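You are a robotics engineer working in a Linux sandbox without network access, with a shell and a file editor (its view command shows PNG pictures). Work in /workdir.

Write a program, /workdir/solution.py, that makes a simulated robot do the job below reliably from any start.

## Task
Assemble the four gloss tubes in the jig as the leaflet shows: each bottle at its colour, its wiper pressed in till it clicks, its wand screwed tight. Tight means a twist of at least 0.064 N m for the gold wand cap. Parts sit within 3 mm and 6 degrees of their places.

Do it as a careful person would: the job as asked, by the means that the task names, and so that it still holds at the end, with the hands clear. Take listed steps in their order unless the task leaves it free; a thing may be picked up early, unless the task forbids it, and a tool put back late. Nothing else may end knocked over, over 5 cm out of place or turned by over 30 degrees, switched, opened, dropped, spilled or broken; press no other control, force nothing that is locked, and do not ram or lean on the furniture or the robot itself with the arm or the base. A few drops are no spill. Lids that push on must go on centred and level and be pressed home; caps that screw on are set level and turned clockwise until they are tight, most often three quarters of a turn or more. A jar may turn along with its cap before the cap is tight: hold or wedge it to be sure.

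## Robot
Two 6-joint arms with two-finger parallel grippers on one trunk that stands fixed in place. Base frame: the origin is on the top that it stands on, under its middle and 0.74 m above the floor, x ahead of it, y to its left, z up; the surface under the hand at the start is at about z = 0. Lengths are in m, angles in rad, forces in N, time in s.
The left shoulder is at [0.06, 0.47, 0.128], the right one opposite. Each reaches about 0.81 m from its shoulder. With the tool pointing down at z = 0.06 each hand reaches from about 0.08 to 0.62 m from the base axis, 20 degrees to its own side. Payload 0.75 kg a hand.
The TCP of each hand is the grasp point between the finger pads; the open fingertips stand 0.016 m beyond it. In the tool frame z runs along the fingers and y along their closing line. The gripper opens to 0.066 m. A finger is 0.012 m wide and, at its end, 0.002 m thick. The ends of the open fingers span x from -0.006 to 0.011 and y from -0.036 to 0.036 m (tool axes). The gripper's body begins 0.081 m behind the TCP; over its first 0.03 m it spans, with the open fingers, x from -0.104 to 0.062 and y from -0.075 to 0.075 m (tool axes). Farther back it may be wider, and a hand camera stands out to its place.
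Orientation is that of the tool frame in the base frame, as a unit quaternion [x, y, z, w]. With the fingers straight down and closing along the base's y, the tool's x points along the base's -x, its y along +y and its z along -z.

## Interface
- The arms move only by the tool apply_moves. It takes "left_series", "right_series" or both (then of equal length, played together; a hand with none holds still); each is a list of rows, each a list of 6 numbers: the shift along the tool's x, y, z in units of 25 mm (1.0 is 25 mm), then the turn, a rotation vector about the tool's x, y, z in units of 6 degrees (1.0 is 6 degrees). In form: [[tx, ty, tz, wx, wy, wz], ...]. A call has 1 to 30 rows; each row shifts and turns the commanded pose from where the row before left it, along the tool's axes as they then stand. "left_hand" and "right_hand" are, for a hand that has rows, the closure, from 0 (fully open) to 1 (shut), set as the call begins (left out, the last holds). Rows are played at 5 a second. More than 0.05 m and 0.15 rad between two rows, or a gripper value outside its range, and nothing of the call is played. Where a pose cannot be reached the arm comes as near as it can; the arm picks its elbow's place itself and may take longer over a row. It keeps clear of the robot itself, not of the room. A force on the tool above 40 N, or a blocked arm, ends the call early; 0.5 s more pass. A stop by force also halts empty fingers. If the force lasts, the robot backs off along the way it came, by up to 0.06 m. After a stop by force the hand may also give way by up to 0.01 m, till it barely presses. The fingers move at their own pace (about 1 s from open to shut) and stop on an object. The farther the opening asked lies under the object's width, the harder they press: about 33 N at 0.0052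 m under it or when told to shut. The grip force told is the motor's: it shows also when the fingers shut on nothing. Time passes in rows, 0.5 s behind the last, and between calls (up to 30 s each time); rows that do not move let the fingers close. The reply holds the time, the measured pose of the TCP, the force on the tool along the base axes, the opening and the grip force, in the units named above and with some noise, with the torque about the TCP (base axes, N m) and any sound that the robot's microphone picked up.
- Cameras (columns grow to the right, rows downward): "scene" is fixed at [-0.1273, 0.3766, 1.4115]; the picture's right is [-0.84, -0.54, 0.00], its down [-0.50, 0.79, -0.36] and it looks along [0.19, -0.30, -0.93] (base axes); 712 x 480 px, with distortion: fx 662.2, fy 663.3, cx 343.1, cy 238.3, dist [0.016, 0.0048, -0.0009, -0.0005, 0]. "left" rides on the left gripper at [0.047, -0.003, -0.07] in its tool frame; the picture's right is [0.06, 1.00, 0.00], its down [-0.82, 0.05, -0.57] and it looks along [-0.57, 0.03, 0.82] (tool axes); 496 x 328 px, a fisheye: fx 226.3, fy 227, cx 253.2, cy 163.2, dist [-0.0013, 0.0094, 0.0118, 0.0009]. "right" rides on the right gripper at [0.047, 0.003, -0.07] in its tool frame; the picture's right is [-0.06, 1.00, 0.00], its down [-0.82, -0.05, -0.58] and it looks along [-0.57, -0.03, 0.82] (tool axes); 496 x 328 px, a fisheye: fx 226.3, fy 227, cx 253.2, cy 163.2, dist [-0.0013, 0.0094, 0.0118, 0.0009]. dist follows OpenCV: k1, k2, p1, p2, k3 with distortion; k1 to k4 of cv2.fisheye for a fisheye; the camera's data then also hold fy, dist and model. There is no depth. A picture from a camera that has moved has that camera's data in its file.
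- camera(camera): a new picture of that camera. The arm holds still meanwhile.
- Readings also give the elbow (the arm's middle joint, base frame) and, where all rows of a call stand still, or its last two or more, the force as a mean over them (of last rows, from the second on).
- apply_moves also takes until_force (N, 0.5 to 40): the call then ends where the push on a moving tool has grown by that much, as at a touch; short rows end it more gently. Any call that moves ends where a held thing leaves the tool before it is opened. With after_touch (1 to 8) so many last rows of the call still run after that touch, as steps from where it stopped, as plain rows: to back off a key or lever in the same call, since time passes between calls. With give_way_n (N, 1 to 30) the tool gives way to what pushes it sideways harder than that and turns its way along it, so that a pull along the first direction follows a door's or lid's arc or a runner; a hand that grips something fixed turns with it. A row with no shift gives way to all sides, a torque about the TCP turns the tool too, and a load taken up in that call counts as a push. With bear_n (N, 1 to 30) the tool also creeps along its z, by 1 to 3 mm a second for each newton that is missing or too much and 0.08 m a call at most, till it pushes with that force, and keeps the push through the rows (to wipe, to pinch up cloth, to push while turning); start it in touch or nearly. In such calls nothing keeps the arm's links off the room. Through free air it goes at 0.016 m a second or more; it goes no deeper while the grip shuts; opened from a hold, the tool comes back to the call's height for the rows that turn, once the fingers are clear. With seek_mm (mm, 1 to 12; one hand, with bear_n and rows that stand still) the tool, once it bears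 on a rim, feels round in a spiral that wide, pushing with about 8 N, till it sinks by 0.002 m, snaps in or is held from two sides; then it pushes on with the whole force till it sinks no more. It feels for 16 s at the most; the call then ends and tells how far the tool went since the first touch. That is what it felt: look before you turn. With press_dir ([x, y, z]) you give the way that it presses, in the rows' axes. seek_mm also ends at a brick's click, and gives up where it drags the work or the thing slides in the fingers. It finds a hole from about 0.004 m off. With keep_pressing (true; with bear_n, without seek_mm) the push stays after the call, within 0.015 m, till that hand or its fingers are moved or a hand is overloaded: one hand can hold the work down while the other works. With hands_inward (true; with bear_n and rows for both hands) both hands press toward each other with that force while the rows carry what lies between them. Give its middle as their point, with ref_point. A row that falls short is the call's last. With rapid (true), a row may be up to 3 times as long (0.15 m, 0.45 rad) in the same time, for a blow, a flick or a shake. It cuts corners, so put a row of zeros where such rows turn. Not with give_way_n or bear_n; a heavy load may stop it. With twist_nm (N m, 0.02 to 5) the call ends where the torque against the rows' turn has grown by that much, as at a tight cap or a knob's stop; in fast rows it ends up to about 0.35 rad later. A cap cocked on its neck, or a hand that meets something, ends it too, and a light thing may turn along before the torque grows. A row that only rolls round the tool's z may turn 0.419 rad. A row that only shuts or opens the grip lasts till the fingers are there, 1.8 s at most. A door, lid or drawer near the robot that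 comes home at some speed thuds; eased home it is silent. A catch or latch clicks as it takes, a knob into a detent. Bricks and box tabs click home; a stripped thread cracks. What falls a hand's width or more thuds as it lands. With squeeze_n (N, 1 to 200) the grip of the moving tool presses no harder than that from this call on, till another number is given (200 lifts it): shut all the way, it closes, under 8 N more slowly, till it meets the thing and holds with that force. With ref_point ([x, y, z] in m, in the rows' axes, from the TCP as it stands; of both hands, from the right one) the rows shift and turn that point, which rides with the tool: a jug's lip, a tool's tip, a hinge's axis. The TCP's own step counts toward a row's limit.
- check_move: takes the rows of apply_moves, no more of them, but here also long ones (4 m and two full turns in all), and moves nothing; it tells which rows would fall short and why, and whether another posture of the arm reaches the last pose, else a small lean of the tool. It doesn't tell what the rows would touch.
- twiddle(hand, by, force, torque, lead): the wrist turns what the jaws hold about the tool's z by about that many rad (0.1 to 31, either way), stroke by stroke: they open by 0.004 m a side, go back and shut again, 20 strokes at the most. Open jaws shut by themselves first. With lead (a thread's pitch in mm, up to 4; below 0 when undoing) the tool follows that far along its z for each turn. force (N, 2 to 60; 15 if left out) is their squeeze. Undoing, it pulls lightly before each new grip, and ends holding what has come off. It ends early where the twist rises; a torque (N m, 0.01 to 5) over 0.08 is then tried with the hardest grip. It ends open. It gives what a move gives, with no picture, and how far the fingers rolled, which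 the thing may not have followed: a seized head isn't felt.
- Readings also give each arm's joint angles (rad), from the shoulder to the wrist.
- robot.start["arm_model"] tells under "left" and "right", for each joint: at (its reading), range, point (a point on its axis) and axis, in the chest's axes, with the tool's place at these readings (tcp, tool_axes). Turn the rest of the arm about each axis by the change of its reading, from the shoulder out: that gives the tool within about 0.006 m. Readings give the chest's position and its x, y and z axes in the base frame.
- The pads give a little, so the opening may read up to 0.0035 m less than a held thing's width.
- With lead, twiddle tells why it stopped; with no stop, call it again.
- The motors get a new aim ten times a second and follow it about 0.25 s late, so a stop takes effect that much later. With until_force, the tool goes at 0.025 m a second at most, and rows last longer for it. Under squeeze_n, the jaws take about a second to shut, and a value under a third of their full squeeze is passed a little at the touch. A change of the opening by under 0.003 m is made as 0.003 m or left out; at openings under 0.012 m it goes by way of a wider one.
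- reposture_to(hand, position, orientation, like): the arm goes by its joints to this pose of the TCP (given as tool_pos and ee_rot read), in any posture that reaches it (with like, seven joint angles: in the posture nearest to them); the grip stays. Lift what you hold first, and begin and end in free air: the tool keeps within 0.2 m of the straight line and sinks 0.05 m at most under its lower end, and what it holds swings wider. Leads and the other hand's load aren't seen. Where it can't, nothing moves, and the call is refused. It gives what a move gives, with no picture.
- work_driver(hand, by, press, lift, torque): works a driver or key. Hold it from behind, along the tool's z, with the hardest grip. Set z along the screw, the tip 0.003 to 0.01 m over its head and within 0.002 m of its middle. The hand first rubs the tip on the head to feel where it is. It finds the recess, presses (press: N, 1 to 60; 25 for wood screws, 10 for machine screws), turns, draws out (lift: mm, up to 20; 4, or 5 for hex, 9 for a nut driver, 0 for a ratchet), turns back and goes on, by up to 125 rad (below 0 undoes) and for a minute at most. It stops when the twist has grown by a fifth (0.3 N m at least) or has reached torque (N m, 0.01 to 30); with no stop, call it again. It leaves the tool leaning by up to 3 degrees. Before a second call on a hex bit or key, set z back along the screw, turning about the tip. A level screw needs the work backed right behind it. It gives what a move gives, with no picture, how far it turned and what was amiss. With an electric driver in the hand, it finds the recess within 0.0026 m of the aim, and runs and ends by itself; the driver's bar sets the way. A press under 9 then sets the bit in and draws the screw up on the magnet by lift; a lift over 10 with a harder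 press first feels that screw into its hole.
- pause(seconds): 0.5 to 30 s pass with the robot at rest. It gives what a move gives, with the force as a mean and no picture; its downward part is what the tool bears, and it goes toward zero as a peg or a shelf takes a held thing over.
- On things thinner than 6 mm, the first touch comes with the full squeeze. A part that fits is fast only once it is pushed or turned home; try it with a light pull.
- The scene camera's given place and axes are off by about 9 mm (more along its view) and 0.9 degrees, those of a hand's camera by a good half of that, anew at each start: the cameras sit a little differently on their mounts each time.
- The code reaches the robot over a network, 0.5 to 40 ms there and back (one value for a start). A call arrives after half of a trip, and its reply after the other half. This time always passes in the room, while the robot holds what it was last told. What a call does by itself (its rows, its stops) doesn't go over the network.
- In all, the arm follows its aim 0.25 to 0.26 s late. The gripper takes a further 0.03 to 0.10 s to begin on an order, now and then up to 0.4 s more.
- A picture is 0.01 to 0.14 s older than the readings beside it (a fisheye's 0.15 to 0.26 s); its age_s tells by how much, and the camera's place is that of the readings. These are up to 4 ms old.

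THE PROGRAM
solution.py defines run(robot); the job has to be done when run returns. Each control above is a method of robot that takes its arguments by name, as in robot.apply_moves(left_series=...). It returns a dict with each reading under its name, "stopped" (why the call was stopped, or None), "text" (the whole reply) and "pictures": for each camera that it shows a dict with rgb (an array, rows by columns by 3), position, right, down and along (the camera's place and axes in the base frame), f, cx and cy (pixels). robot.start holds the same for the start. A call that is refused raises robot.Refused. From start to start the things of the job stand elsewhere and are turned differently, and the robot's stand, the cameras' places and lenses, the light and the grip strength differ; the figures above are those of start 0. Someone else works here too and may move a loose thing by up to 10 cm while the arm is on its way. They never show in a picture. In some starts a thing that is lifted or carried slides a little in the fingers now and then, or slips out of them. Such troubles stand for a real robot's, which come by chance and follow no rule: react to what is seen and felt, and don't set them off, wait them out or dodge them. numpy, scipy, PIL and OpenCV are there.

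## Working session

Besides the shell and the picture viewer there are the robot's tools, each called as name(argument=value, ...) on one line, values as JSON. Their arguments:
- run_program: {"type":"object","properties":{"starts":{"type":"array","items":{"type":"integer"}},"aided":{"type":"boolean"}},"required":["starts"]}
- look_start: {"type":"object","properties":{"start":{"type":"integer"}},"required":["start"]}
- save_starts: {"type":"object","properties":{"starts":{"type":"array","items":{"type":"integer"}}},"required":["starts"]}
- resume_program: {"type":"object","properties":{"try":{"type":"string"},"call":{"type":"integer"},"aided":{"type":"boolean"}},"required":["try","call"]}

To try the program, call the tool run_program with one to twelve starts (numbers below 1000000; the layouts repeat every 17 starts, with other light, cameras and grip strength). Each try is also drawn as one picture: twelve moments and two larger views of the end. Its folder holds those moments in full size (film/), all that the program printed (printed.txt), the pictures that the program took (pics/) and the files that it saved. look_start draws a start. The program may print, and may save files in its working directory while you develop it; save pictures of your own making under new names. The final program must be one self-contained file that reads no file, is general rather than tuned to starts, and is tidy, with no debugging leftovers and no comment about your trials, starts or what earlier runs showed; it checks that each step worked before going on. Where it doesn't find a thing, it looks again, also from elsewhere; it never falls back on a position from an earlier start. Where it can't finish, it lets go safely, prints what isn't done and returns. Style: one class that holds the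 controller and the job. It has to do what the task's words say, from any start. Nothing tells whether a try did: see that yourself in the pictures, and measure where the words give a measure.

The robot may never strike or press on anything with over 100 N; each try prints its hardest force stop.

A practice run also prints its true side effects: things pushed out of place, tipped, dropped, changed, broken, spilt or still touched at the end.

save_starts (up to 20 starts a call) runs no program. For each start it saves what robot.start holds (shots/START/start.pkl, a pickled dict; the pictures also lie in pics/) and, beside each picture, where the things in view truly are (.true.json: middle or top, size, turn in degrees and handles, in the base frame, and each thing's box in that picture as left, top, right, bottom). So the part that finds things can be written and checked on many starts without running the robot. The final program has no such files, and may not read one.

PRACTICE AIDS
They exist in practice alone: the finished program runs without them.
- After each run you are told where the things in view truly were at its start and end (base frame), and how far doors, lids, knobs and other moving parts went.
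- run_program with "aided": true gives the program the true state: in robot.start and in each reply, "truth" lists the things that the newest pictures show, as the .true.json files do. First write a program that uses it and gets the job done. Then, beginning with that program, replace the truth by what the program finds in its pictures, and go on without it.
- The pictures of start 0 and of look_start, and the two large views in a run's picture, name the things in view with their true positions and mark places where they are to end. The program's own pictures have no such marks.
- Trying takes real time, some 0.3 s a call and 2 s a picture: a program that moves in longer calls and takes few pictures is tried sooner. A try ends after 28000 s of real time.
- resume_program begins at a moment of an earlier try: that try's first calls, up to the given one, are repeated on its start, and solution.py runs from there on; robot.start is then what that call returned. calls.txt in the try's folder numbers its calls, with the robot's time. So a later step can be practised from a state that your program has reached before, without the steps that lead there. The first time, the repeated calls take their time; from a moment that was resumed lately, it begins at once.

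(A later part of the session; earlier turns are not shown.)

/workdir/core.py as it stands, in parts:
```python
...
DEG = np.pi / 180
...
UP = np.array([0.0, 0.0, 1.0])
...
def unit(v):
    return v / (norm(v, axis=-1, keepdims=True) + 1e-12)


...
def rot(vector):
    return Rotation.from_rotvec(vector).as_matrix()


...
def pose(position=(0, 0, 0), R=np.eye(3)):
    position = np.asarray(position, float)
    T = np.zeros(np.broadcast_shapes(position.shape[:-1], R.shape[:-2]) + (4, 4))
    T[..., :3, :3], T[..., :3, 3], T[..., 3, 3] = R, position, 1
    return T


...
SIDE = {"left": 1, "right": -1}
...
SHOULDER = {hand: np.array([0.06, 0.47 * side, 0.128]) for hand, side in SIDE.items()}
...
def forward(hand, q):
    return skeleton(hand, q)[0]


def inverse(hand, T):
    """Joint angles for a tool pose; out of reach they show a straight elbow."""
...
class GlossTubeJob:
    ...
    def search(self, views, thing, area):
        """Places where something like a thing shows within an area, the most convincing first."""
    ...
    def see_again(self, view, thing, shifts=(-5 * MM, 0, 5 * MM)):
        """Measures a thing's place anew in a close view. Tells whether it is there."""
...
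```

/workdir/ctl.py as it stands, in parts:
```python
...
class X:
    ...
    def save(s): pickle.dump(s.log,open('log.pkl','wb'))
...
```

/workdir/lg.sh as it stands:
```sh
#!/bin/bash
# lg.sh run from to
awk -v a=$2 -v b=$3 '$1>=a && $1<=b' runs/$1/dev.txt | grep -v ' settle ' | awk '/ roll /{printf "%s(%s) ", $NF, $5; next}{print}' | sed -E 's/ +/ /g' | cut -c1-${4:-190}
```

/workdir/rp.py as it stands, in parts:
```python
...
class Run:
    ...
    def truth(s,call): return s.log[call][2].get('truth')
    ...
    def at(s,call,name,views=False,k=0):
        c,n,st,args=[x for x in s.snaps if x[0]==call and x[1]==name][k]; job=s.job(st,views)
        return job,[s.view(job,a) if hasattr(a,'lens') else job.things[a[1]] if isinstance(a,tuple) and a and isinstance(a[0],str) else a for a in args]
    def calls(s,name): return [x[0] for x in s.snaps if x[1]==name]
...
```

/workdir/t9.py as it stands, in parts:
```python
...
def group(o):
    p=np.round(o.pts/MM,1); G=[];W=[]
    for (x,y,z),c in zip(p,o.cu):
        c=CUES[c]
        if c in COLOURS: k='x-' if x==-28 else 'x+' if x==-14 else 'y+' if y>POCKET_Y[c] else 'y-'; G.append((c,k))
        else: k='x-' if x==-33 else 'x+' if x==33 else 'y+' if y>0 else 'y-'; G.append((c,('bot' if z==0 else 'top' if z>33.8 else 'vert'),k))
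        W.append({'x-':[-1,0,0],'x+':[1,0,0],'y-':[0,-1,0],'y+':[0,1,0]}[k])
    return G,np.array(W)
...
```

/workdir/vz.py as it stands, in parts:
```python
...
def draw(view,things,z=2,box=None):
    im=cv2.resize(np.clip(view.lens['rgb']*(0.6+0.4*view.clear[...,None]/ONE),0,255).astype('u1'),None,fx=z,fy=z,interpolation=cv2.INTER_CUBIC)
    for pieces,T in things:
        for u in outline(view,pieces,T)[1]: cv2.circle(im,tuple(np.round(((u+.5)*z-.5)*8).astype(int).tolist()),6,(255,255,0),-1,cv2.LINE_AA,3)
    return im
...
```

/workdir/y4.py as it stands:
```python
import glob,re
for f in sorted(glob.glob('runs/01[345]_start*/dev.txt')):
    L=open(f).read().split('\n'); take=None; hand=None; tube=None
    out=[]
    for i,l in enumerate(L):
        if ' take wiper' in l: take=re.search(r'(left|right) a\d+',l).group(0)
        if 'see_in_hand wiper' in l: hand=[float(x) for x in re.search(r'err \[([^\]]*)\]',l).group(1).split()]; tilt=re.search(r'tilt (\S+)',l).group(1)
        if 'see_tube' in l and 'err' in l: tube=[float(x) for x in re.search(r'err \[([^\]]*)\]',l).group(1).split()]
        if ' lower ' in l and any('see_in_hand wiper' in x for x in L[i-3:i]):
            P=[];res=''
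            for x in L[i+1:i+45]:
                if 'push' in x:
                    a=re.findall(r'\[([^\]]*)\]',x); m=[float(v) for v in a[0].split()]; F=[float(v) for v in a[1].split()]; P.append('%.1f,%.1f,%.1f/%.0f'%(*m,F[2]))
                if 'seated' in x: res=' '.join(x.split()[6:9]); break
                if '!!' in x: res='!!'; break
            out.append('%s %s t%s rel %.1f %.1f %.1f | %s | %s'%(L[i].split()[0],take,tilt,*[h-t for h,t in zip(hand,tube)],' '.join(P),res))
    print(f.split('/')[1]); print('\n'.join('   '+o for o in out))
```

View /workdir/viz/a.png

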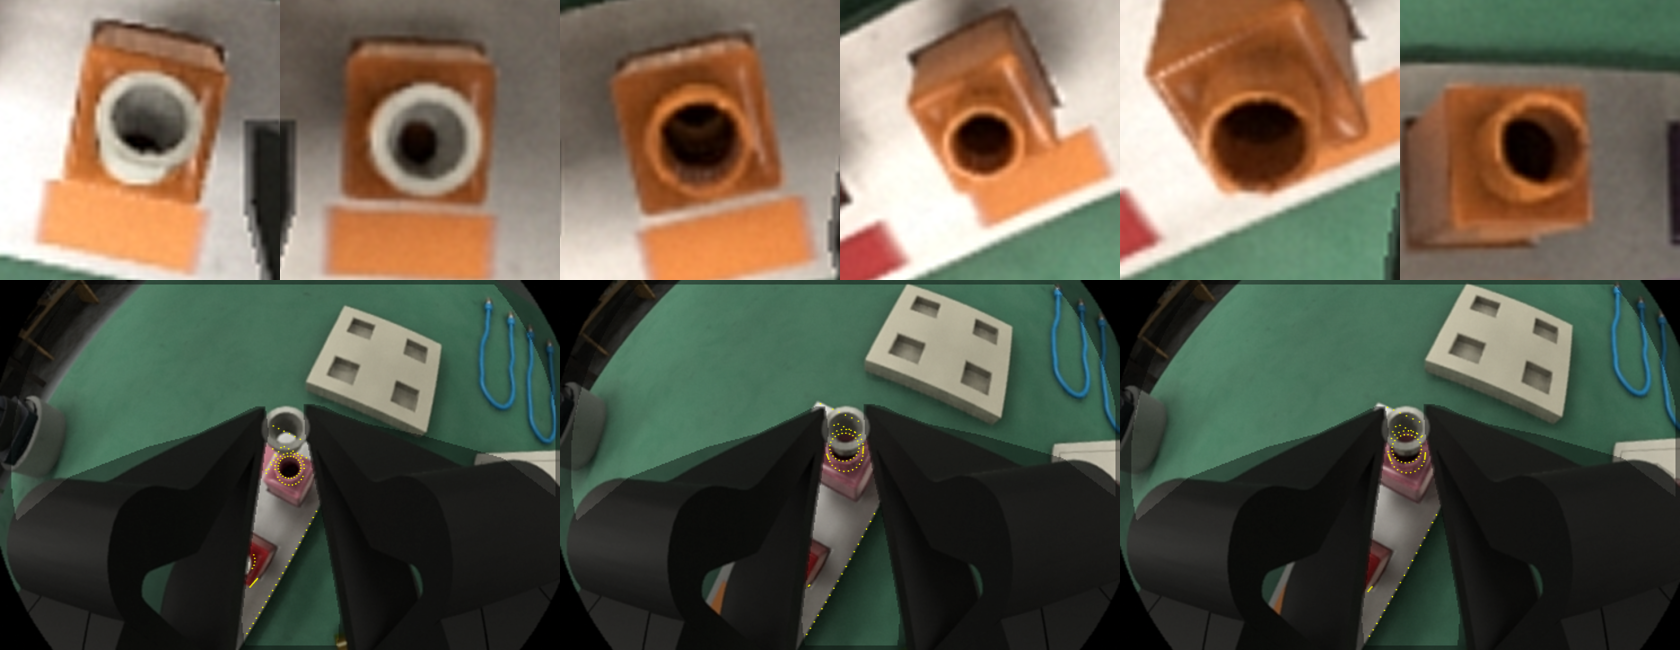

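```bash
cd /workdir; export OMP_NUM_THREADS=1; ./lg.sh 016_start35 470 620 200 | grep -E "take|stock|advance|see_wiper|everywhere"; python - <<'E'
from rp import *
R=Run('016_start35')
for c in R.files:
    if 380<c<560: print(c,[tuple(int(x*1e3) for x in t['centre'])+(t['tilt'],) for t in R.truth(c) if 'wiper' in t['name']])
for c in range(389,399): print(c,R.log[c][0],{k:(len(v) if isinstance(v,list) else v) for k,v in R.log[c][1].items()},R.log[c][2].get('left_grip_width'),R.log[c][2].get('left_gripper_force'),[l for l in R.log[c][2]['text'].split('\n') if 'heard' in l])
E
```

```text
 485 606 182 see_wiper sh 0.81 err [-0.9 3.1 -0.4] tilt 0/0 sh 0.81/48 last 0.27/70 n49
 485 606 182 advance orange
 485 606 182 look_everywhere
 535 666 200 take_stock missing [] hints [] sh 0.58/366 last 0.24/337 n325
 535 666 227 take wiper@[346. 114. 7.] left a80 h6 o23 lean0 side0 c6.0
 558 730 236 take wiper@[140. 181. 7.] left a50 h12 o25 lean30 side0 c3.6
386 [(276, -14, 80, 0), (277, 43, 133, 9), (199, -238, 6, 0), (212, -334, 6, 0)]
389 [(276, -14, 80, 0), (275, 44, 100, 9), (199, -238, 6, 0), (212, -334, 6, 0)]
399 [(276, -14, 80, 0), (348, 111, 6, 80), (199, -238, 6, 0), (212, -334, 6, 0)]
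403 [(276, -14, 80, 0), (348, 111, 6, 80), (199, -238, 6, 0), (212, -334, 6, 0)]
408 [(276, -14, 80, 0), (348, 111, 6, 80), (199, -238, 6, 0), (212, -334, 6, 0)]
412 [(276, -14, 80, 0), (348, 111, 6, 80), (199, -238, 6, 0), (212, -334, 6, 0)]
415 [(276, -14, 80, 0), (348, 111, 6, 80), (199, -238, 6, 0), (212, -334, 6, 0)]
418 [(276, -14, 80, 0), (348, 111, 6, 80), (199, -238, 6, 0), (212, -334, 6, 0)]
421 [(276, -14, 80, 0), (348, 111, 6, 80), (199, -238, 6, 0), (212, -334, 6, 0)]
425 [(276, -14, 80, 0), (348, 111, 6, 80), (199, -238, 6, 0), (212, -334, 6, 0)]
430 [(276, -14, 80, 0), (348, 111, 6, 80), (199, -238, 6, 0), (212, -334, 6, 0)]
442 [(276, -14, 80, 0), (348, 111, 6, 80), (199, -238, 6, 0), (274, 101, 131, 0)]
445 [(276, -14, 80, 0), (348, 111, 6, 80), (199, -238, 6, 0), (277, 102, 98, 0)]
457 [(276, -14, 80, 0), (348, 111, 6, 80), (199, -238, 6, 0), (276, 102, 80, 0)]
460 [(276, -14, 80, 0), (348, 111, 6, 80), (199, -238, 6, 0), (276, 102, 80, 0)]
463 [(276, -14, 80, 0), (348, 111, 6, 80), (199, -238, 6, 0), (276, 102, 80, 0)]
471 [(276, -14, 80, 0), (348, 111, 6, 80), (275, 161, 130, 0), (276, 102, 80, 0)]
475 [(276, -14, 80, 0), (348, 111, 6, 80), (277, 160, 99, 0), (276, 102, 80, 0)]
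485 [(276, -14, 80, 0), (348, 111, 6, 80), (276, 160, 80, 0), (276, 102, 80, 0)]
489 [(276, -14, 80, 0), (348, 111, 6, 80), (276, 160, 80, 0), (276, 102, 80, 0)]
492 [(276, -14, 80, 0), (348, 111, 6, 80), (276, 160, 80, 0), (276, 102, 80, 0)]
495 [(276, -14, 80, 0), (348, 111, 6, 80), (276, 160, 80, 0), (276, 102, 80, 0)]
498 [(276, -14, 80, 0), (348, 111, 6, 80), (276, 160, 80, 0), (276, 102, 80, 0)]
501 [(276, -14, 80, 0), (348, 111, 6, 80), (276, 160, 80, 0), (276, 102, 80, 0)]
504 [(276, -14, 80, 0), (348, 111, 6, 80), (276, 160, 80, 0), (276, 102, 80, 0)]
507 [(276, -14, 80, 0), (348, 111, 6, 80), (276, 160, 80, 0), (276, 102, 80, 0)]
510 [(276, -14, 80, 0), (348, 111, 6, 80), (276, 160, 80, 0), (276, 102, 80, 0)]
514 [(276, -14, 80, 0), (348, 111, 6, 80), (276, 160, 80, 0), (276, 102, 80, 0)]
517 [(276, -14, 80, 0), (348, 111, 6, 80), (276, 160, 80, 0), (276, 102, 80, 0)]
520 [(276, -14, 80, 0), (348, 111, 6, 80), (276, 160, 80, 0), (276, 102, 80, 0)]
523 [(276, -14, 80, 0), (348, 111, 6, 80), (276, 160, 80, 0), (276, 102, 80, 0)]
526 [(276, -14, 80, 0), (348, 111, 6, 80), (276, 160, 80, 0), (276, 102, 80, 0)]
529 [(276, -14, 80, 0), (348, 111, 6, 80), (276, 160, 80, 0), (276, 102, 80, 0)]
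532 [(276, -14, 80, 0), (348, 111, 6, 80), (276, 160, 80, 0), (276, 102, 80, 0)]
535 [(276, -14, 80, 0), (348, 111, 6, 80), (276, 160, 80, 0), (276, 102, 80, 0)]
539 [(276, -14, 80, 0), (348, 111, 6, 80), (276, 160, 80, 0), (276, 102, 80, 0)]
543 [(276, -14, 80, 0), (348, 111, 6, 80), (276, 160, 80, 0), (276, 102, 80, 0)]
553 [(276, -14, 80, 0), (145, 182, 97, 78), (276, 160, 80, 0), (276, 102, 80, 0)]
389 camera {'camera': 'left'} None None []
390 apply_moves {'left_series': 1} 0.0144 13.2 []
391 apply_moves {'left_series': 1} 0.0144 12.9 []
392 apply_moves {'left_series': 1} 0.0144 12.9 []
393 apply_moves {'left_series': 2} 0.0144 12.8 []
394 apply_moves {'left_series': 2} 0.0144 12.9 []
395 apply_moves {'left_series': 1} 0.014 16.2 []
396 apply_moves {'left_series': 1, 'left_hand': 0.5151515151515151} 0.032 0.0 []
397 apply_moves {'left_series': 2} 0.032 0.0 []
398 pause {'seconds': 0.5} 0.032 0.1 []
```

```bash
cd /workdir; ./lg.sh 016_start39 535 580 200; echo; ./lg.sh 016_start42 540 600 200; echo;  ./lg.sh 016_start41 430 460 200; echo; ./lg.sh 016_start41 550 590 200
```

```text
 535 727 219 see_tube red err [-7.1 1.4 -1.4] tilt 1/0 yaw 1.0 sh 0.83/310 last 0.81/110 n10
 535 727 219 seated red 4 True sh 0.89/80 last 0.89/80 n1
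 535 727 219 advance pink
 535 727 219 fetch wand
 535 727 224 take wand@[ 344. -248. 11.] right a100 h16 o36 lean18 side15 c5.4
 539 740 225 see_again wand True err [-0.7 5.4 0.5] tilt 92/90 sh 0.76/139 last 0.76/139 n9
 543 744 225 see_again wand True err [ 1. 6.6 -2.4] tilt 93/90 sh 0.85/138 last 0.85/138 n9
 549 749 225 push True [-1.3 -1.8 -6.1] F [-2.3 -2.6 17.1]
 549 749 225 !! take the fingers met something beside the wand shares 
 549 749 225 !! fetch the fingers met something beside the wand shares 
 549 749 225 !! advance the fingers met something beside the wand shares 
 549 749 225 recover
 550 750 225 advance pink
 550 750 225 fetch wand
 550 750 241 take wand@[ 347. -246. 7.] right a84 h16 o38 lean9 side-0 c3.7
 553 769 242 see_again wand True err [ 0.8 5.8 -3.4] tilt 92/90 sh 0.83/150 last 0.76/150 n9
 554 771 243 fingers 29 -> 28.8 
 557 774 243 see_again wand True err [ 3. 6.6 -3.5] tilt 92/90 sh 0.79/147 last 0.79/147 n9
 563 779 243 push True [-1.1 -1. -2.1] F [-1.8 -0.4 13.2]
 567 782 243 fingers 0 -> 20.7 
 568 783 243 put_down right
 571 788 244 see_in_hand 0.92 wand slid [ 6.5 0.1 -6.3] [0.1 1.8 0.8] | err [-5.4 2.9 2.2] tilt 89/89 w20.7 sh 0.92/115 last 0.90/115 n64
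 577 795 244 push True [-0.2 -0.2 -3.7] F [-0.3 -2.3 13.7]
 579 797 244 fingers 29 -> 28.5 
 580 798 244 fetch wand
 580 798 250 take wand@[320. -72. 11.] left a61 h16 o38 lean29 side0 c2.8

 541 715 195 fingers 29 -> 28.9 
 544 718 197 see_tube orange err [-5.1 -0.4 -0.3] tilt 0/0 yaw 0.1 sh 0.80/274 last 0.74/110 n10
 544 718 197 seated orange 4 True sh 0.72/80 last 0.72/80 n1
 544 718 197 advance red
 544 718 197 fetch wand
 544 718 203 take wand@[ 340. -315. 11.] right a114 h-34 o13 lean24 side0 c5.7
 547 729 203 see_again wand True err [-7. 0.4 -0.2] tilt 90/90 sh 0.58/140 last 0.55/140 n9
 551 733 204 see_again wand True err [-6.4 -0.2 -5.5] tilt 89/90 sh 0.67/137 last 0.57/129 n9
 554 736 204 push True [-1.9 -3.9 -8.4] F [-7. -5.6 24.5]
 554 736 204 !! take the fingers met something beside the wand shares 
 554 736 204 !! fetch the fingers met something beside the wand shares 
 554 736 204 !! advance the fingers met something beside the wand shares 
 554 736 204 recover
 555 738 204 advance red
 555 738 204 fetch wand
 555 738 214 take wand@[348. 106. 11.] left a84 h16 o38 lean16 side15 c3.5
 559 756 214 see_again wand True err [-4.5 0.5 0.3] tilt 89/88 sh 0.80/147 last 0.67/148 n9
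 565 762 216 see_again wand True err [ 2.3 3. -8.6] tilt 91/88 sh 0.83/148 last 0.83/148 n9
 570 766 216 push True [ 1. 2.3 -10.2] F [-0.9 0.7 21.2]
 570 766 216 !! take the fingers met something beside the wand shares 
 570 766 216 !! fetch the fingers met something beside the wand shares 
 570 766 216 !! advance the fingers met something beside the wand shares 
 570 766 216 recover
 571 768 216 advance red
 571 768 216 fetch wand
 571 768 264 take wand@[ 341. -314. 6.] right a61 h23 o36 lean28 side-0 c7.1
 575 806 264 see_again wand True err [-9.5 -0.2 -3.1] tilt 91/90 sh 0.82/135 last 0.52/135 n9
 576 808 265 fingers 29 -> 28.9 
 579 811 265 see_again wand True err [-7.3 -0.4 -0.5] tilt 91/90 sh 0.89/132 last 0.89/131 n9
 582 814 266 push True [ 0.4 0.4 -1.7] F [0.4 0.5 7.6]
 586 817 266 fingers 0 -> 20.1 
 587 819 266 put_down right
 590 825 268 see_in_hand 0.94 wand slid [ 1.6 -0.1 -0.1] [0. 0.5 0.2] | err [-5.1 0.9 0.7] tilt 89/89 w20.1 sh 0.95/98 last 0.94/98 n64
 596 832 268 push True [-2.5 0.2 -2.5] F [ 1.1 -0.9 6.8]
 598 834 268 fingers 29 -> 29.3 
 599 835 268 fetch wand
 599 835 277 take wand@[140. 132. 11.] right a61 h16 o38 lean29 side0 c2.3

 431 555 158 fingers 0 -> 20.7 
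 435 563 159 see_in_hand 0.90 wand slid [-1.1 -0.1 -2.8] [ 0.1 -2.1 0.3] | err [ 7.1 -0.5 -0.1] tilt 2/3 w20.7 sh 0.93/94 last 0.91/93 n64
 438 566 160 see_in_hand 0.89 wand slid [-1.3 -0.1 -2.4] [ 0.1 -2.3 0.2] | err [ 8.2 -0.6 -0.2] tilt 1/1 w20.7 sh 0.90/93 last 0.90/93 n64
 438 566 161 see_tube purple err [ 8.2 -0.4 -0.9] tilt 0/0 yaw 0.2 sh 0.61/115 last 0.61/115 n10
 443 571 162 see_in_hand 0.77 wand slid [-1.3 -0.1 -2.4] [ 0.1 -2.3 0.2] | err [ 7.8 -1.6 0.2] tilt 1/0 w20.7 sh 0.81/89 last 0.52/34 n63
 443 571 163 !! see_tube the jig is not where it was shares [39. 39. 41. 41. 41. 12. 39. 40. 17.]
 443 571 163 !! advance the jig is not where it was shares 
 443 571 163 recover
 444 574 163 advance purple
 454 590 164 take_stock missing [] hints [] sh 0.75/1198 last 0.75/1198 n1
 458 602 166 see_in_hand 0.91 wand slid [-1.4 -0.2 -2.7] [ 0. -1.9 0.1] | err [ 8.3 -1.1 0. ] tilt 1/0 w20.7 sh 0.91/93 last 0.91/93 n64

 551 730 193 fingers 38 -> 37.7 
 554 732 195 see_tube red err [ 5.5 0.1 -0.1] tilt 0/0 yaw -0.3 sh 0.72/162 last 0.58/100 n10
 554 732 195 seated red 4 True sh 0.60/80 last 0.60/80 n1
 554 732 195 advance pink
 554 732 195 fetch wand
 554 732 198 take wand@[ 360. -373. 11.] right a100 h16 o29 lean18 side-15 c4.6
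 558 750 199 see_again wand True err [ 4.3 0.9 -0.2] tilt 90/90 sh 0.75/113 last 0.73/115 n9
 561 753 199 see_again wand True err [ 2.1 1.4 -3.9] tilt 91/90 sh 0.81/135 last 0.80/135 n9
 563 755 199 push True [-0.3 0.9 -4.1] F [-5.7 -7. 23.7]
 565 756 199 # stopped in row 1 (right hand): the force on the tool passed its limit at 43 N (the readings are from after the stop); the commanded pose is now the measured one ['stopped in row 1 (righ
 567 758 199 fingers 0 -> 20.7 
 568 760 199 put_down right
 572 770 201 see_in_hand 0.79 wand slid [ 3.1 -0. -0.9] [0.1 1.2 0.2] | err [ 5.8 -0.5 0.6] tilt 88/88 w20.7 sh 0.79/121 last 0.79/121 n64
 577 777 201 push True [-2.3 1.5 -3. ] F [-1.3 -0.8 10.4]
 579 779 201 fingers 29 -> 28.9 
 580 780 201 fetch wand
 580 780 203 take wand@[ 208. -180. 11.] right a61 h16 o29 lean29 side0 c2.1
 583 786 204 see_again wand True err [4.3 0.1 0.3] tilt 90/90 sh 0.88/140 last 0.23/136 n9
 587 790 205 see_again wand True err [4.5 0.4 0.6] tilt 90/90 sh 0.93/141 last 0.93/141 n9
 590 793 205 push True [-1.6 0.8 -0.2] F [0.7 1.5 2.2]
```

```bash
cd /workdir; export OMP_NUM_THREADS=1; cat > z4.py <<'E'
import glob,re,numpy as np,collections
np.set_printoptions(precision=1,suppress=True,linewidth=200)
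V=lambda s:[float(x) for x in s.split()]
D=collections.defaultdict(list); TB=[]
for f in sorted(glob.glob('runs/01[56]_start*/dev.txt')):
    L=open(f).read().split('\n'); prev=None
    for i,l in enumerate(L):
        if re.search(r' take (\w+)@',l): prev=None; hold=re.search(r'(left|right) a\d+',l).group(0)
        m=re.search(r'see_again (\w+) True err \[([^\]]*)\]',l)
        if m:
            k=m.group(1); k='bottle' if k not in('wand','wiper') else k; e=V(m.group(2))
            if any('settle' in x for x in L[i-1:i]): D[k].append((e[2],f.split('/')[1],l.split()[0],hold))
        m=re.search(r'see_tube \w+ err \[([^\]]*)\].* sh (\S+)/(\d+) last',l)
        if m: TB.append((int(m.group(3)),float(m.group(2))))
for k,v in D.items():
    z=np.array([x[0] for x in v]); print(k,len(z),np.percentile(z,[0,5,25,50,75,95,100])); print('   ',sorted(v)[:8])
TB=np.array(TB)
for a,b in ((0,60),(60,100),(100,150),(150,250),(250,400),(400,2000)):
    s=TB[(TB[:,0]>=a)&(TB[:,0]<b),1]; print(a,b,len(s),np.percentile(100*s,[0,2,10,50,90]))
E
python z4.py; grep -h "jig is not where" runs/01[3456]*/dev.txt | grep see_tube | cut -c1-150
sed -i 's/01\[345\]_start/016_start/; s/see_in_hand wiper/0.00 wiper/g; s/if .seated. in x: res=. ..join(x.split()\[6:9\])/if "see_wiper" in x: res=re.search(r"tilt \\S+",x).group(0)/' y4.py; python y4.py
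```

```text
bottle 87 [-15.9  -1.   -0.8  -0.6  -0.5  -0.3  -0.1]
    [(-15.9, '015_start16', '340', 'left a60'), (-10.5, '015_start3', '224', 'left a14'), (-2.1, '015_start4', '305', 'left a60'), (-1.1, '015_start8', '101', 'left a14'), (-1.0, '015_start4', '279', 'left a0'), (-1.0, '015_start5', '100', 'left a14'), (-1.0, '015_start5', '232', 'left a0'), (-1.0, '015_start8', '218', 'left a0')]
wiper 89 [-3.1 -0.4 -0.1  0.   0.3  1.2  1.5]
    [(-3.1, '016_start35', '543', 'left a80'), (-0.7, '016_start42', '333', 'right a50'), (-0.6, '015_start0', '411', 'right a50'), (-0.5, '015_start12', '335', 'right a15'), (-0.4, '015_start15', '244', 'right a0'), (-0.4, '015_start3', '464', 'left a0'), (-0.4, '016_start35', '340', 'left a15'), (-0.3, '015_start11', '282', 'right a0')]
wand 115 [-8.6 -3.6 -0.6  0.1  0.5  2.1  2.8]
    [(-8.6, '016_start42', '565', 'left a84'), (-6.4, '016_start42', '640', 'left a66'), (-5.8, '015_start8', '650', 'right a114'), (-5.5, '016_start42', '551', 'right a114'), (-4.2, '015_start15', '991', 'right a100'), (-3.9, '016_start41', '561', 'right a100'), (-3.5, '016_start39', '557', 'right a84'), (-3.1, '015_start12', '673', 'right a90')]
0 60 47 [47.  47.9 63.2 90.  91. ]
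60 100 31 [49.  57.4 69.  77.  88. ]
100 150 82 [48.  55.6 62.  73.5 82. ]
150 250 257 [55.  61.1 66.  73.  82. ]
250 400 367 [49. 55. 65. 75. 83.]
400 2000 364 [54. 60. 64. 75. 84.]
 174  240   76    !! see_tube the jig is not where it was shares [ 4.  2.  5.  5.  3.  7. 11. 10. 11.]
 114  177   69    !! see_tube the jig is not where it was shares [2. 3. 1. 2. 2. 1. 5. 5. 6.]
 443  571  163    !! see_tube the jig is not where it was shares [39. 39. 41. 41. 41. 12. 39. 40. 17.]
016_start34
   241 right a0 t0/0 rel 0.6 -0.5 -0.2 | -0.2,0.3,0.4/3 -0.7,-0.5,-2.7/12 | tilt 0/0
   271 right a0 t0/0 rel 0.7 -0.6 -0.4 | -0.0,-0.2,-0.3/2 -0.4,-0.8,-2.1/8 | tilt 1/0
   314 right a30 t0/0 rel 1.4 0.5 0.5 | -0.5,-0.1,-0.7/5 -2.0,-0.9,-5.5/12 | tilt 0/0
   354 right a50 t0/2 rel -0.9 -7.8 1.4 | 0.8,-2.3,-4.7/2 0.7,-0.5,-4.8/5 -0.5,-1.3,-5.8/5 1.1,-1.5,-5.0/5 -1.2,-2.0,-4.4/10 0.8,-0.8,-5.1/6 0.9,-1.9,-3.6/6 | !!
   422 right a50 t1/4 rel 1.5 1.2 0.7 | -0.4,-1.3,-0.7/4 -1.3,-1.6,-5.6/6 | tilt 0/0
016_start35
   272 right a0 t0/0 rel 0.7 0.6 -0.1 | 1.5,-0.4,-1.1/2 -0.9,-1.1,-4.2/11 | tilt 0/0
   305 right a15 t1/1 rel 0.2 0.4 -0.2 | 2.1,-1.3,-4.1/2 -1.2,-0.9,-4.0/5 -0.1,-2.2,-2.9/8 -2.4,-2.3,-6.3/14 | tilt 28/37
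   355 left a15 t0/11 rel 0.1 -0.3 -0.8 | 0.6,-0.4,0.4/4 -1.1,1.1,-3.7/8 | tilt 21/13
   389 left a15 t0/9 rel -1.0 1.0 -0.6 | -0.1,0.0,-2.8/4 0.2,-0.3,-2.5/6 | tilt 24/0
   445 right a30 t1/0 rel 0.5 1.2 -0.8 | 1.0,0.8,0.1/4 0.7,-0.6,-3.5/7 | tilt 0/0
   475 right a30 t0/0 rel -0.6 0.7 -1.0 | -1.8,0.5,0.4/3 -1.8,-1.2,-3.4/8 | tilt 0/0
   578 left a50 t0/6 rel -0.8 0.4 1.0 | 0.6,1.2,-3.0/4 0.9,1.8,-7.9/9 0.9,0.5,-3.2/6 0.4,0.9,-8.0/10 -0.8,0.4,-4.9/6 0.5,2.2,-5.0/8 -0.5,1.1,-5.1/8 -1.8,1.8,-5.2/7 0.4,1.4,-3.3/4 -0.4,2.5,-7.7/8 | tilt 1/0
016_start36
   250 right a0 t1/1 rel 1.6 -0.1 0.3 | -0.3,0.1,0.5/9 -1.2,-0.8,-4.3/17 | tilt 1/0
   281 right a15 t0/1 rel 0.7 -1.3 0.3 | -1.1,0.4,1.6/8 -1.1,0.5,-1.4/6 | tilt 1/0
   310 right a30 t0/1 rel 0.5 -0.2 0.2 | 1.4,-0.9,-0.4/4 0.7,-1.6,-4.4/7 | tilt 0/0
   341 right a30 t1/1 rel 0.5 -0.1 -0.3 | -0.2,-0.9,-0.1/4 -0.3,-1.7,-4.2/5 | tilt 1/0
016_start37
   271 right a0 t0/3 rel 1.3 0.1 -1.1 | -0.4,-0.9,0.1/2 -0.5,-0.9,-2.9/9 | tilt 0/0
   302 left a0 t0/1 rel 0.5 -0.9 0.3 | 1.0,-0.2,0.3/2 0.2,0.5,-1.5/5 | tilt 0/0
   333 right a30 t1/1 rel 0.5 0.2 0.4 | 0.5,0.2,0.3/3 -0.2,-0.3,-3.9/6 | tilt 1/0
   362 right a30 t0/1 rel -0.2 0.4 -0.6 | 0.7,-0.0,0.5/3 -0.1,-1.4,-2.5/8 | tilt 0/0
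016_start38
   257 right a0 t0/0 rel 0.3 -0.7 0.4 | 0.7,0.1,0.2/5 -0.4,-0.2,-3.5/7 | tilt 1/0
   293 left a0 t1/1 rel 0.1 -0.3 -1.8 | 0.6,0.2,1.0/2 0.2,1.2,-2.8/13 | tilt 1/0
   322 right a30 t1/0 rel 1.1 0.4 0.4 | -0.7,-0.4,0.5/4 -0.9,-0.8,-4.1/3 | tilt 0/0
   357 right a30 t0/1 rel 0.8 1.0 0.9 | -0.2,-0.4,0.4/4 -0.3,-0.3,-4.0/4 | tilt 0/0
016_start39
   235 right a0 t0/0 rel -0.3 1.3 0.5 | -0.9,-0.1,0.1/4 -1.0,-1.6,-4.5/16 | tilt 0/0
   270 right a0 t1/0 rel -1.0 0.9 -0.1 | 0.3,-0.3,-1.1/0 -0.6,-0.5,-3.9/13 | tilt 1/0
   300 right a15 t1/0 rel -0.6 0.5 -1.0 | 0.2,1.0,1.3/3 -1.1,-0.1,-2.2/11 | tilt 1/0
   331 right a15 t1/1 rel -0.3 -0.1 1.0 | -1.0,0.2,1.0/4 -1.0,0.0,-3.7/6 | tilt 1/0
016_start40
   249 right a0 t1/3 rel -0.2 -0.1 -0.7 | -0.1,-0.4,-0.3/3 -0.6,-0.7,-3.9/17 | tilt 1/0
   277 right a15 t1/1 rel 0.1 0.5 -1.0 | -0.2,0.3,-0.2/2 -0.5,-1.4,-3.1/9 | tilt 1/0
   303 right a30 t1/1 rel -0.3 1.1 -1.4 | 0.8,-0.3,0.5/3 0.0,-2.1,-4.2/11 | tilt 0/0
   338 left a15 t0/0 rel -0.6 -0.5 0.2 | -0.2,0.1,-0.4/4 -0.3,0.7,-1.2/3 | tilt 1/0
016_start41
   257 right a0 t0/2 rel -0.4 0.6 0.4 | -0.1,-0.8,0.9/10 0.4,-1.1,-0.7/8 | tilt 0/0
   287 right a0 t0/0 rel -0.4 0.2 0.0 | -0.6,-0.9,-2.5/0 -0.4,-0.4,-2.8/10 | tilt 1/0
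   315 right a15 t0/0 rel 0.4 -0.8 0.3 | -0.3,-1.0,1.0/0 -0.8,-1.4,-3.7/12 | tilt 1/0
   350 right a30 t1/1 rel 0.0 -0.3 0.2 | -0.1,-0.1,0.2/-0 -1.0,-1.0,-4.4/8 | tilt 0/0
016_start42
   256 right a0 t0/1 rel -0.2 0.5 1.0 | 0.0,0.3,0.5/2 -0.4,-1.1,-4.4/14 | tilt 1/0
   286 right a15 t1/0 rel 0.0 -0.0 0.4 | -0.1,1.4,1.1/5 -0.7,-0.3,-3.5/13 | tilt 1/0
   346 right a50 t0/3 rel -0.4 1.5 1.0 | -2.5,-0.7,-4.8/5 -0.7,-1.7,-2.0/7 -0.7,-2.5,-6.5/12 | tilt 1/0
   388 left a15 t0/1 rel 0.4 0.5 -1.7 | 0.7,-0.0,0.1/3 -0.2,0.9,-3.2/9 | tilt 1/0
016_start43
   240 right a0 t0/0 rel 1.1 -0.7 -0.6 | 1.6,-1.1,-4.2/8 1.5,-1.4,-3.9/11 -0.8,0.4,-0.9/1 0.1,-1.3,-4.2/13 | tilt 0/0
   280 right a0 t0/1 rel 0.2 -0.8 0.2 | -0.5,-0.8,0.9/3 -0.3,-0.9,-3.4/5 | tilt 0/0
   312 right a15 t1/1 rel 0.8 0.4 1.4 | -0.7,-1.1,-1.0/10 -1.1,-1.6,-5.9/16 | tilt 1/0
   344 right a30 t1/1 rel 1.0 0.4 0.4 | -2.0,-0.6,-1.0/1 -0.8,-2.3,-4.4/8 | tilt 0/0
```

```bash
cd /workdir; export OMP_NUM_THREADS=1; cat > z5.py <<'E'
"per-joint behaviour in the first push after a settle"
from rp import *
import re
rows=[]
for d in sorted(glob.glob('runs/016_start*')):
    R=Run(d.split('/')[1]); L=open(d+'/dev.txt').read().split('\n')
    # aims by call
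    aims={}; cur=None; snaps={c:st for c,n,st,a in R.snaps}
    for c,(name,kw,r,_) in enumerate(R.log):
        if name=='apply_moves' and cur is not None:
            for h in SIDE:
                for row in kw.get(h+'_series',[]): cur[h]=cur[h]@pose(np.array(row[:3])*.025,rot(np.array(row[3:])*6*DEG))
        if c in snaps: cur={h:snaps[c]['arms'][h]['aim'].copy() for h in SIDE}
        if cur is not None: aims[c]=dict(cur)
    for i,l in enumerate(L):
        if ' push True' in l and 'settle' in L[i-1]:
            c=int(l.split()[0]); kw=R.log[c][1]; h='left' if 'left_series' in kw else 'right'
            m=[float(x) for x in re.search(r'\[([^\]]*)\]',l).group(1).split()]
            if m[2]<-2.2: continue
            p=c-1
            while R.log[p][0]!='apply_moves': p-=1
            Q=lambda r:inverse(h,pose(r[h+'_tool_pos'],Rotation.from_quat(r[h+'_ee_rot']).as_matrix()))
            q0,q1=Q(R.log[p][2]),Q(R.log[c][2]); a0,a1=inverse(h,aims[p][h]),inverse(h,aims[c][h])
            s=[float(x) for x in re.search(r'\[([^\]]*)\]',L[i-1]).group(1).split()]
            T=forward(h,q1); rad=unit((T[:3,3]-SHOULDER[h])*[1,1,0]); tan=np.cross(UP,rad)
            rows.append((np.dot(s[:3],rad),np.dot(s[:3],tan),np.dot(m,rad),np.dot(m,tan),m[2],*(q1-q0)*1e3,*(a1-a0)*1e3,*(a0-q0)*1e3,*(a1-q1)*1e3))
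A=np.array(rows); print(len(A),'sd',A[:,:5].std(0),'mean',A[:,:5].mean(0))
print(np.percentile(np.hypot(A[:,2],A[:,3]),[50,75,90,97]))
np.set_printoptions(precision=1,linewidth=250)
for r in A[np.argsort(-np.hypot(A[:,2],A[:,3]))][:25]: print(r[:2],r[2:5],'dq',r[5:11],'da',r[11:17],'lag0',r[17:23],'lag1',r[23:])
E
timeout 500 python z5.py
```

```text
300 sd [0.47 0.43 0.62 0.76 0.86] mean [-0.   -0.05 -0.17  0.03 -0.21]
[0.73 1.14 1.51 2.09]
[-0.5  0.5] [-1.2  2.6  1.3] dq [  4.9  54.2  12.7  19.1 -48.8 -38. ] da [  0.   91.5  17.4  37.1 -46.  -56.9] lag0 [  2.3 -38.9   7.8 -11.2  -9.9  10. ] lag1 [-2.6 -1.6 12.5  6.8 -7.1 -8.9]
[-0.1  0.7] [-0.4 -2.5 -0.8] dq [ -1.5  13.6  20.2  -9.  -36.1   1.1] da [  0.   16.1  30.5 -15.4 -52.4   8. ] lag0 [ 0.5 -4.6 -3.   3.8 10.   1.4] lag1 [ 2.  -2.   7.3 -2.5 -6.3  8.3]
[-0.4  0.2] [ 0.4  2.4 -0.4] dq [ -8.4  30.9  19.1  -5.7 -48.6  12.1] da [-10.7  35.3  32.   -7.6 -49.6  16.3] lag0 [ 1.6 -2.6 -5.1  7.6 -6.9 -3.3] lag1 [-0.7  1.8  7.9  5.7 -7.9  1. ]
[-0.3  0.6] [-0.9 -2.2 -0.1] dq [  6.3  37.6  26.8   1.7 -65.8  16.1] da [ 10.9  38.4  46.4  -3.2 -74.9  20.7] lag0 [ -2.4  -1.4 -20.1  -5.1  13.1  -2.2] lag1 [  2.2  -0.6  -0.4 -10.    4.    2.4]
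[0.5 0.3] [-1.8  1.6 -1.8] dq [ -0.   29.7   9.6  -7.1 -42.4  12.9] da [  5.4  67.1  13.9  -3.4 -43.9  10.1] lag0 [ -0.7 -35.1   1.6   0.9  -0.8   1. ] lag1 [ 4.8  2.2  5.9  4.6 -2.2 -1.8]
[0.2 0.5] [ 1.4 -1.8 -1.9] dq [  0.2  10.8  11.1   9.6 -21.4 -20.3] da [  0.   61.3   5.7  22.8 -14.3 -26.7] lag0 [  2.3 -47.3   4.9  -7.3  -7.1  10.4] lag1 [ 2.1  3.2 -0.5  5.9 -0.   4. ]
[ 0.1 -0.3] [ 0.2 -2.3  0.3] dq [  1.2  42.5  21.5  13.7 -58.2 -31.9] da [  7.1  85.8  25.3   6.8 -60.9 -29.9] lag0 [ -2.8 -32.2  -2.5  13.4  -6.2 -11.2] lag1 [ 3.2 11.   1.4  6.5 -8.9 -9.2]
[ 0.3 -0.5] [ 0.4 -2.2 -1. ] dq [ -1.9  33.9  28.8   8.9 -61.1 -15.7] da [  5.4  79.6  29.   -6.  -65.3  -8.9] lag0 [  0.2 -43.5  -1.4  18.3  -5.   -5.8] lag1 [ 7.6  2.2 -1.2  3.4 -9.3  1. ]
[-0.3 -0.3] [-0.5 -2.1  1.5] dq [  0.2  21.7   9.1 -21.8 -14.6  20.5] da [ -0.   58.   14.  -32.6 -12.   25.9] lag0 [  4.  -32.7   2.3   3.2   1.2   4.5] lag1 [ 3.7  3.6  7.3 -7.6  3.8  9.9]
[-0.2  1.9] [-0.9  1.9 -1. ] dq [ -0.2  -4.2  43.6  -8.5 -52.6  12.8] da [  0.  -39.4  53.8  -5.2 -54.5  11.7] lag0 [ 0.5 -7.5 -4.7  1.8 -3.8  3. ] lag1 [  0.7 -42.7   5.5   5.1  -5.7   1.9]
[-0.6  0. ] [2.  0.5 0.1] dq [ -5.6  11.4   4.9  12.8   2.5 -13.1] da [ -7.   48.3   7.5  15.5  11.5 -16.8] lag0 [ -1.4 -28.   -3.3   2.2  -3.2  -1.6] lag1 [-2.7  8.9 -0.6  5.   5.7 -5.3]
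[ 0.7 -0.2] [-0.1  1.9  0.4] dq [  0.1   2.5  25.7 -13.8 -31.6  17.9] da [ -0.   55.7  21.6 -15.7 -25.   19.7] lag0 [  2.8 -57.7  12.1   1.7  -8.9   2.6] lag1 [ 2.8 -4.4  8.1 -0.3 -2.2  4.4]
[-0.3 -0.9] [-1.8  0.4 -1.5] dq [ -4.7  54.2  26.9 -49.2 -79.6  55.7] da [ -1.3  92.8  27.7 -51.8 -75.8  65.2] lag0 [ -3.3 -39.7   4.    8.3  -5.8  -9.1] lag1 [ 0.1 -1.1  4.8  5.7 -2.   0.5]
[ 0.6 -0.1] [-1.8  0.  -2. ] dq [ -3.4  17.6   5.4  31.7 -11.8 -37.1] da [ -7.8  47.9  27.9  34.2 -13.7 -40. ] lag0 [  2.7 -28.9  -4.1   7.9 -10.7  -5.9] lag1 [ -1.7   1.4  18.3  10.4 -12.6  -8.8]
[-0.3 -0.3] [-1.7 -0.7 -0.7] dq [  -8.5   99.6   34.5  -44.  -120.7   77.9] da [  -9.3  102.3   43.3  -53.2 -137.1   88.5] lag0 [ 7.  -2.6  2.6  0.3 15.1  3.4] lag1 [ 6.2  0.1 11.4 -8.9 -1.3 14. ]
[0.4 0.1] [1.8 0.  1.2] dq [ -0.1  34.9  37.4  10.4 -71.9 -13.3] da [  0.   39.3  28.8  12.9 -68.  -14.9] lag0 [-5.4  3.2  3.7 14.4 -7.9 -8.6] lag1 [ -5.3   7.6  -5.   16.9  -4.  -10.2]
[ 0.1 -0.3] [-1.1  1.5  0.1] dq [ -0.2   4.1   9.3  -7.5 -16.8   2.7] da [  0.    1.5  13.9  -9.2 -15.8  -0.1] lag0 [-1.  -1.8  5.   0.7 -4.7  7.2] lag1 [-0.8 -4.4  9.6 -1.1 -3.8  4.4]
[ 0.4 -0.3] [-0.8  1.6 -0.2] dq [  0.    7.1   2.7  -9.1 -11.    6.2] da [ -0.   48.6   9.3 -14.7 -12.9  10.5] lag0 [ -0.4 -44.7   2.    5.9  -3.6  -1.6] lag1 [-0.4 -3.2  8.7  0.3 -5.5  2.8]
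[0.4 0.1] [-0.3 -1.8  0.1] dq [ -0.4  14.1  10.9 -21.8 -14.1  36.5] da [  0.   52.1  12.5 -24.2 -15.3  37.8] lag0 [  2.4 -37.8   4.5  -3.    2.2   4. ] lag1 [ 2.8  0.3  6.1 -5.4  1.   5.2]
[0.7 0. ] [-0.   1.8 -0.2] dq [  0.   55.3  20.9   1.3 -74.5 -28.6] da [  0.   58.2  25.3   6.  -72.6 -33.4] lag0 [-3.1  5.8 -2.9 13.4 -1.3 -4.5] lag1 [-3.2  8.8  1.5 18.2  0.6 -9.3]
[1.6 0.8] [ 0.4  1.6 -0.2] dq [ -8.4   8.3  12.3  -6.8 -25.3  17.2] da [-12.9  12.2  13.1   5.6 -25.5   6.6] lag0 [  3.1  -9.7   8.4 -12.8  -4.9  17.7] lag1 [-1.4 -5.8  9.3 -0.4 -5.1  7.1]
[-0.2 -0.8] [-0.3 -1.6 -0.4] dq [  0.2   6.1  18.7  10.2 -22.6 -13.3] da [ -0.   58.6  17.2   9.7 -21.4 -15.2] lag0 [  0.2 -44.2   3.7   4.8  -0.6  -1.2] lag1 [ 0.   8.4  2.1  4.2  0.6 -3. ]
[0.1 0. ] [-0.   1.6 -0.8] dq [  0.2  32.4   5.  -22.6 -20.5  39.7] da [  1.   71.2   8.3 -22.3 -22.6  40.2] lag0 [ -2.7 -33.5  -2.   12.7   1.9 -23. ] lag1 [ -1.9   5.3   1.4  13.   -0.1 -22.5]
[-1.2  0.4] [-1.6  0.1 -0.1] dq [  0.2  19.1  12.2   0.2 -29.3  -4.5] da [  0.   64.1  19.4   4.8 -29.5  -3.6] lag0 [  2.  -51.   13.8   4.9 -12.6  -3.2] lag1 [  1.8  -6.   20.9   9.5 -12.8  -2.3]
[ 0.5 -0.4] [-0.3 -1.6 -0.1] dq [ -0.2  15.3   3.4   6.1  -5.8 -25.4] da [  0.   58.5   8.6   2.4  -9.5 -21.7] lag0 [ -0.4 -38.7  -2.9   6.5   1.2  -0.7] lag1 [-0.2  4.5  2.2  2.8 -2.5  3.1]
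```

```bash
cd /workdir; export OMP_NUM_THREADS=1; grep -h "see_again.*False" runs/016_start*/dev.txt | cut -c1-140; ./lg.sh 016_start42 218 240; ./lg.sh 016_start42 305 335; cat > z6.py <<'E'
import glob,re,numpy as np,collections
np.set_printoptions(precision=1,suppress=True,linewidth=200)
D=collections.defaultdict(list)
for f in sorted(glob.glob('runs/01[56]_start*/dev.txt')):
    L=open(f).read().split('\n')
    for i,l in enumerate(L):
        m=re.search(r'see_again (\w+) (True|False) err \[([^\]]*)\].* sh (\S+)/(\d+) last.* n(\d+)',l)
        if m and int(m.group(6))>=9:
            k=m.group(1); k='bottle' if k not in('wand','wiper') else k; e=np.array([float(x) for x in m.group(3).split()])
            D[k,np.linalg.norm(e)<14].append((float(m.group(4)),int(m.group(5)),f.split('/')[1][:3]+f.split('/')[1][9:],l.split()[0]))
for k,v in sorted(D.items()):
    print(k,len(v),sorted(v,reverse=not k[1])[:10])
E
python z6.py; cat > z3.py <<'E'
from rp import *
big=[]
for n,c in (('016_start34',283),('016_start42',565),('016_start41',443)):
    R=Run(n); k='see_again' if c in R.calls('see_again') else 'see_tube'
    job,a=R.at(c,k); v=a[0]; t=a[1] if k=='see_again' else job.jig
    if n=='016_start42': job.see_again(v,t)
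    big.append(cv2.resize(draw(v,[(t.pieces,t.pose)],2),(660,436),interpolation=cv2.INTER_AREA))
Image.fromarray(np.hstack(big)).save('viz/a.png')
E
python z3.py
```

```text
 283  380  122        see_again wiper False err [0.8 0.3 1. ] tilt 80/80 sh 0.03/7 last 0.00/0 n108
 408  512  164        see_again wiper False err [-1.7 59.9  4.4] tilt 24/0 sh 0.38/48 last 0.32/48 n9
 449  593  166        see_again wand False err [4.3 2.9 0. ] tilt 90/90 sh 0.00/0 last 0.00/0 n1
 976 1309  301        see_again wand False err [146.8 447.  -56. ] tilt 90/0 sh 0.41/115 last 0.36/114 n9
 994 1336  309        see_again wand False err [275.8 406.3 -56. ] tilt 90/0 sh 0.27/142 last 0.27/141 n9
 226  304  100        see_again wiper False err [-16.7  72.    0.3] tilt 0/0 sh 0.00/59 last 0.00/62 n9
 218 287 94 see_tube pink err [-4.9 -0.7 -0.4] tilt 0/0 yaw 0.1 sh 0.76/562 last 0.52/85 n10
 218 287 94 seated pink 1 True sh 0.50/86 last 0.50/86 n1
 218 287 94 advance purple
 218 287 94 fetch wiper
 218 287 98 take wiper@[148. -50. 6.] right a0 h12 o32 lean0 side0 c0.5
 222 300 99 see_again wiper True err [-4.7 -0. 0.3] tilt 0/0 sh 0.92/54 last 0.92/54 n9
 226 304 100 see_again wiper False err [-16.7 72. 0.3] tilt 0/0 sh 0.00/59 last 0.00/62 n9
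 226 304 100 !! take the wiper is not where it was shares 
 226 304 100 !! fetch the wiper is not where it was shares 
 226 304 100 !! advance the wiper is not where it was shares 
 226 304 100 recover
 227 306 100 advance purple
 236 316 105 take_stock missing [] hints [] sh 0.89/179 last 0.25/145 n120
 236 316 105 fetch wiper
 236 316 109 take wiper@[ 149. -243. 6.] right a0 h12 o25 lean0 side0 c0.6
 239 329 110 see_again wiper True err [-4.8 -0.7 0.3] tilt 0/0 sh 0.92/54 last 0.92/54 n9
 305 416 131 see_again wiper True err [-3.2 -2.1 1.2] tilt 0/0 sh 0.57/48 last 0.57/48 n9
 310 420 131 push True [-1. 0.1 1.9] F [0.3 3.1 1.8]
 314 424 131 fingers 0 -> 0.0 
 315 426 131 fingers 32 -> 31.9 
 315 426 131 !! take the wiper is not where it was shares 
 315 426 131 !! fetch the wiper is not where it was shares 
 315 426 131 !! advance the wiper is not where it was shares 
 315 426 131 recover
 316 427 131 advance red
 326 442 136 take_stock missing [] hints [] sh 0.85/185 last 0.20/179 n107
 326 442 136 fetch wiper
 326 442 141 take wiper@[ 210. -276. 7.] right a50 h12 o25 lean30 side0 c2.8
 329 455 144 see_again wiper True err [-4.4 -0.5 0.7] tilt 80/80 sh 0.63/70 last 0.19/71 n108
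 330 460 145 fingers 32 -> 31.5 
 333 463 148 see_again wiper True err [-3.7 -0.2 -0.7] tilt 78/80 sh 0.63/65 last 0.23/69 n108
('bottle', np.False_) 3 [(0.48, 53, '01516', '337'), (0.47, 59, '01516', '340'), (0.26, 49, '01516', '153')]
('bottle', np.True_) 172 [(0.37, 130, '01511', '131'), (0.37, 134, '01511', '128'), (0.4, 117, '01515', '166'), (0.4, 118, '01512', '172'), (0.41, 115, '0153', '224'), (0.43, 117, '0155', '200'), (0.44, 120, '01515', '163'), (0.44, 120, '0155', '196'), (0.45, 134, '01511', '185'), (0.46, 120, '01512', '169')]
('wand', np.False_) 6 [(0.41, 115, '01637', '976'), (0.39, 116, '01637', '989'), (0.27, 142, '01637', '994'), (0.15, 148, '01511', '708'), (0.11, 142, '0155', '556'), (0.0, 146, '0150', '542')]
('wand', np.True_) 234 [(0.58, 140, '01642', '547'), (0.6, 160, '0158', '650'), (0.66, 96, '01639', '473'), (0.67, 137, '01642', '551'), (0.67, 160, '0158', '647'), (0.68, 115, '01636', '526'), (0.72, 140, '01640', '440'), (0.72, 148, '01637', '467'), (0.73, 142, '01641', '482'), (0.73, 148, '01515', '880')]
('wiper', np.False_) 7 [(0.49, 48, '01635', '403'), (0.38, 48, '01635', '408'), (0.37, 90, '01515', '836'), (0.33, 82, '01515', '780'), (0.29, 77, '01515', '988'), (0.11, 65, '01515', '550'), (0.0, 59, '01642', '226')]
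('wiper', np.True_) 182 [(0.03, 7, '01634', '283'), (0.37, 50, '0154', '464'), (0.38, 50, '0154', '558'), (0.39, 67, '0158', '450'), (0.47, 48, '0158', '340'), (0.5, 64, '0158', '375'), (0.51, 48, '0155', '464'), (0.53, 48, '01635', '430'), (0.53, 50, '0154', '461'), (0.54, 74, '01635', '539')]
```

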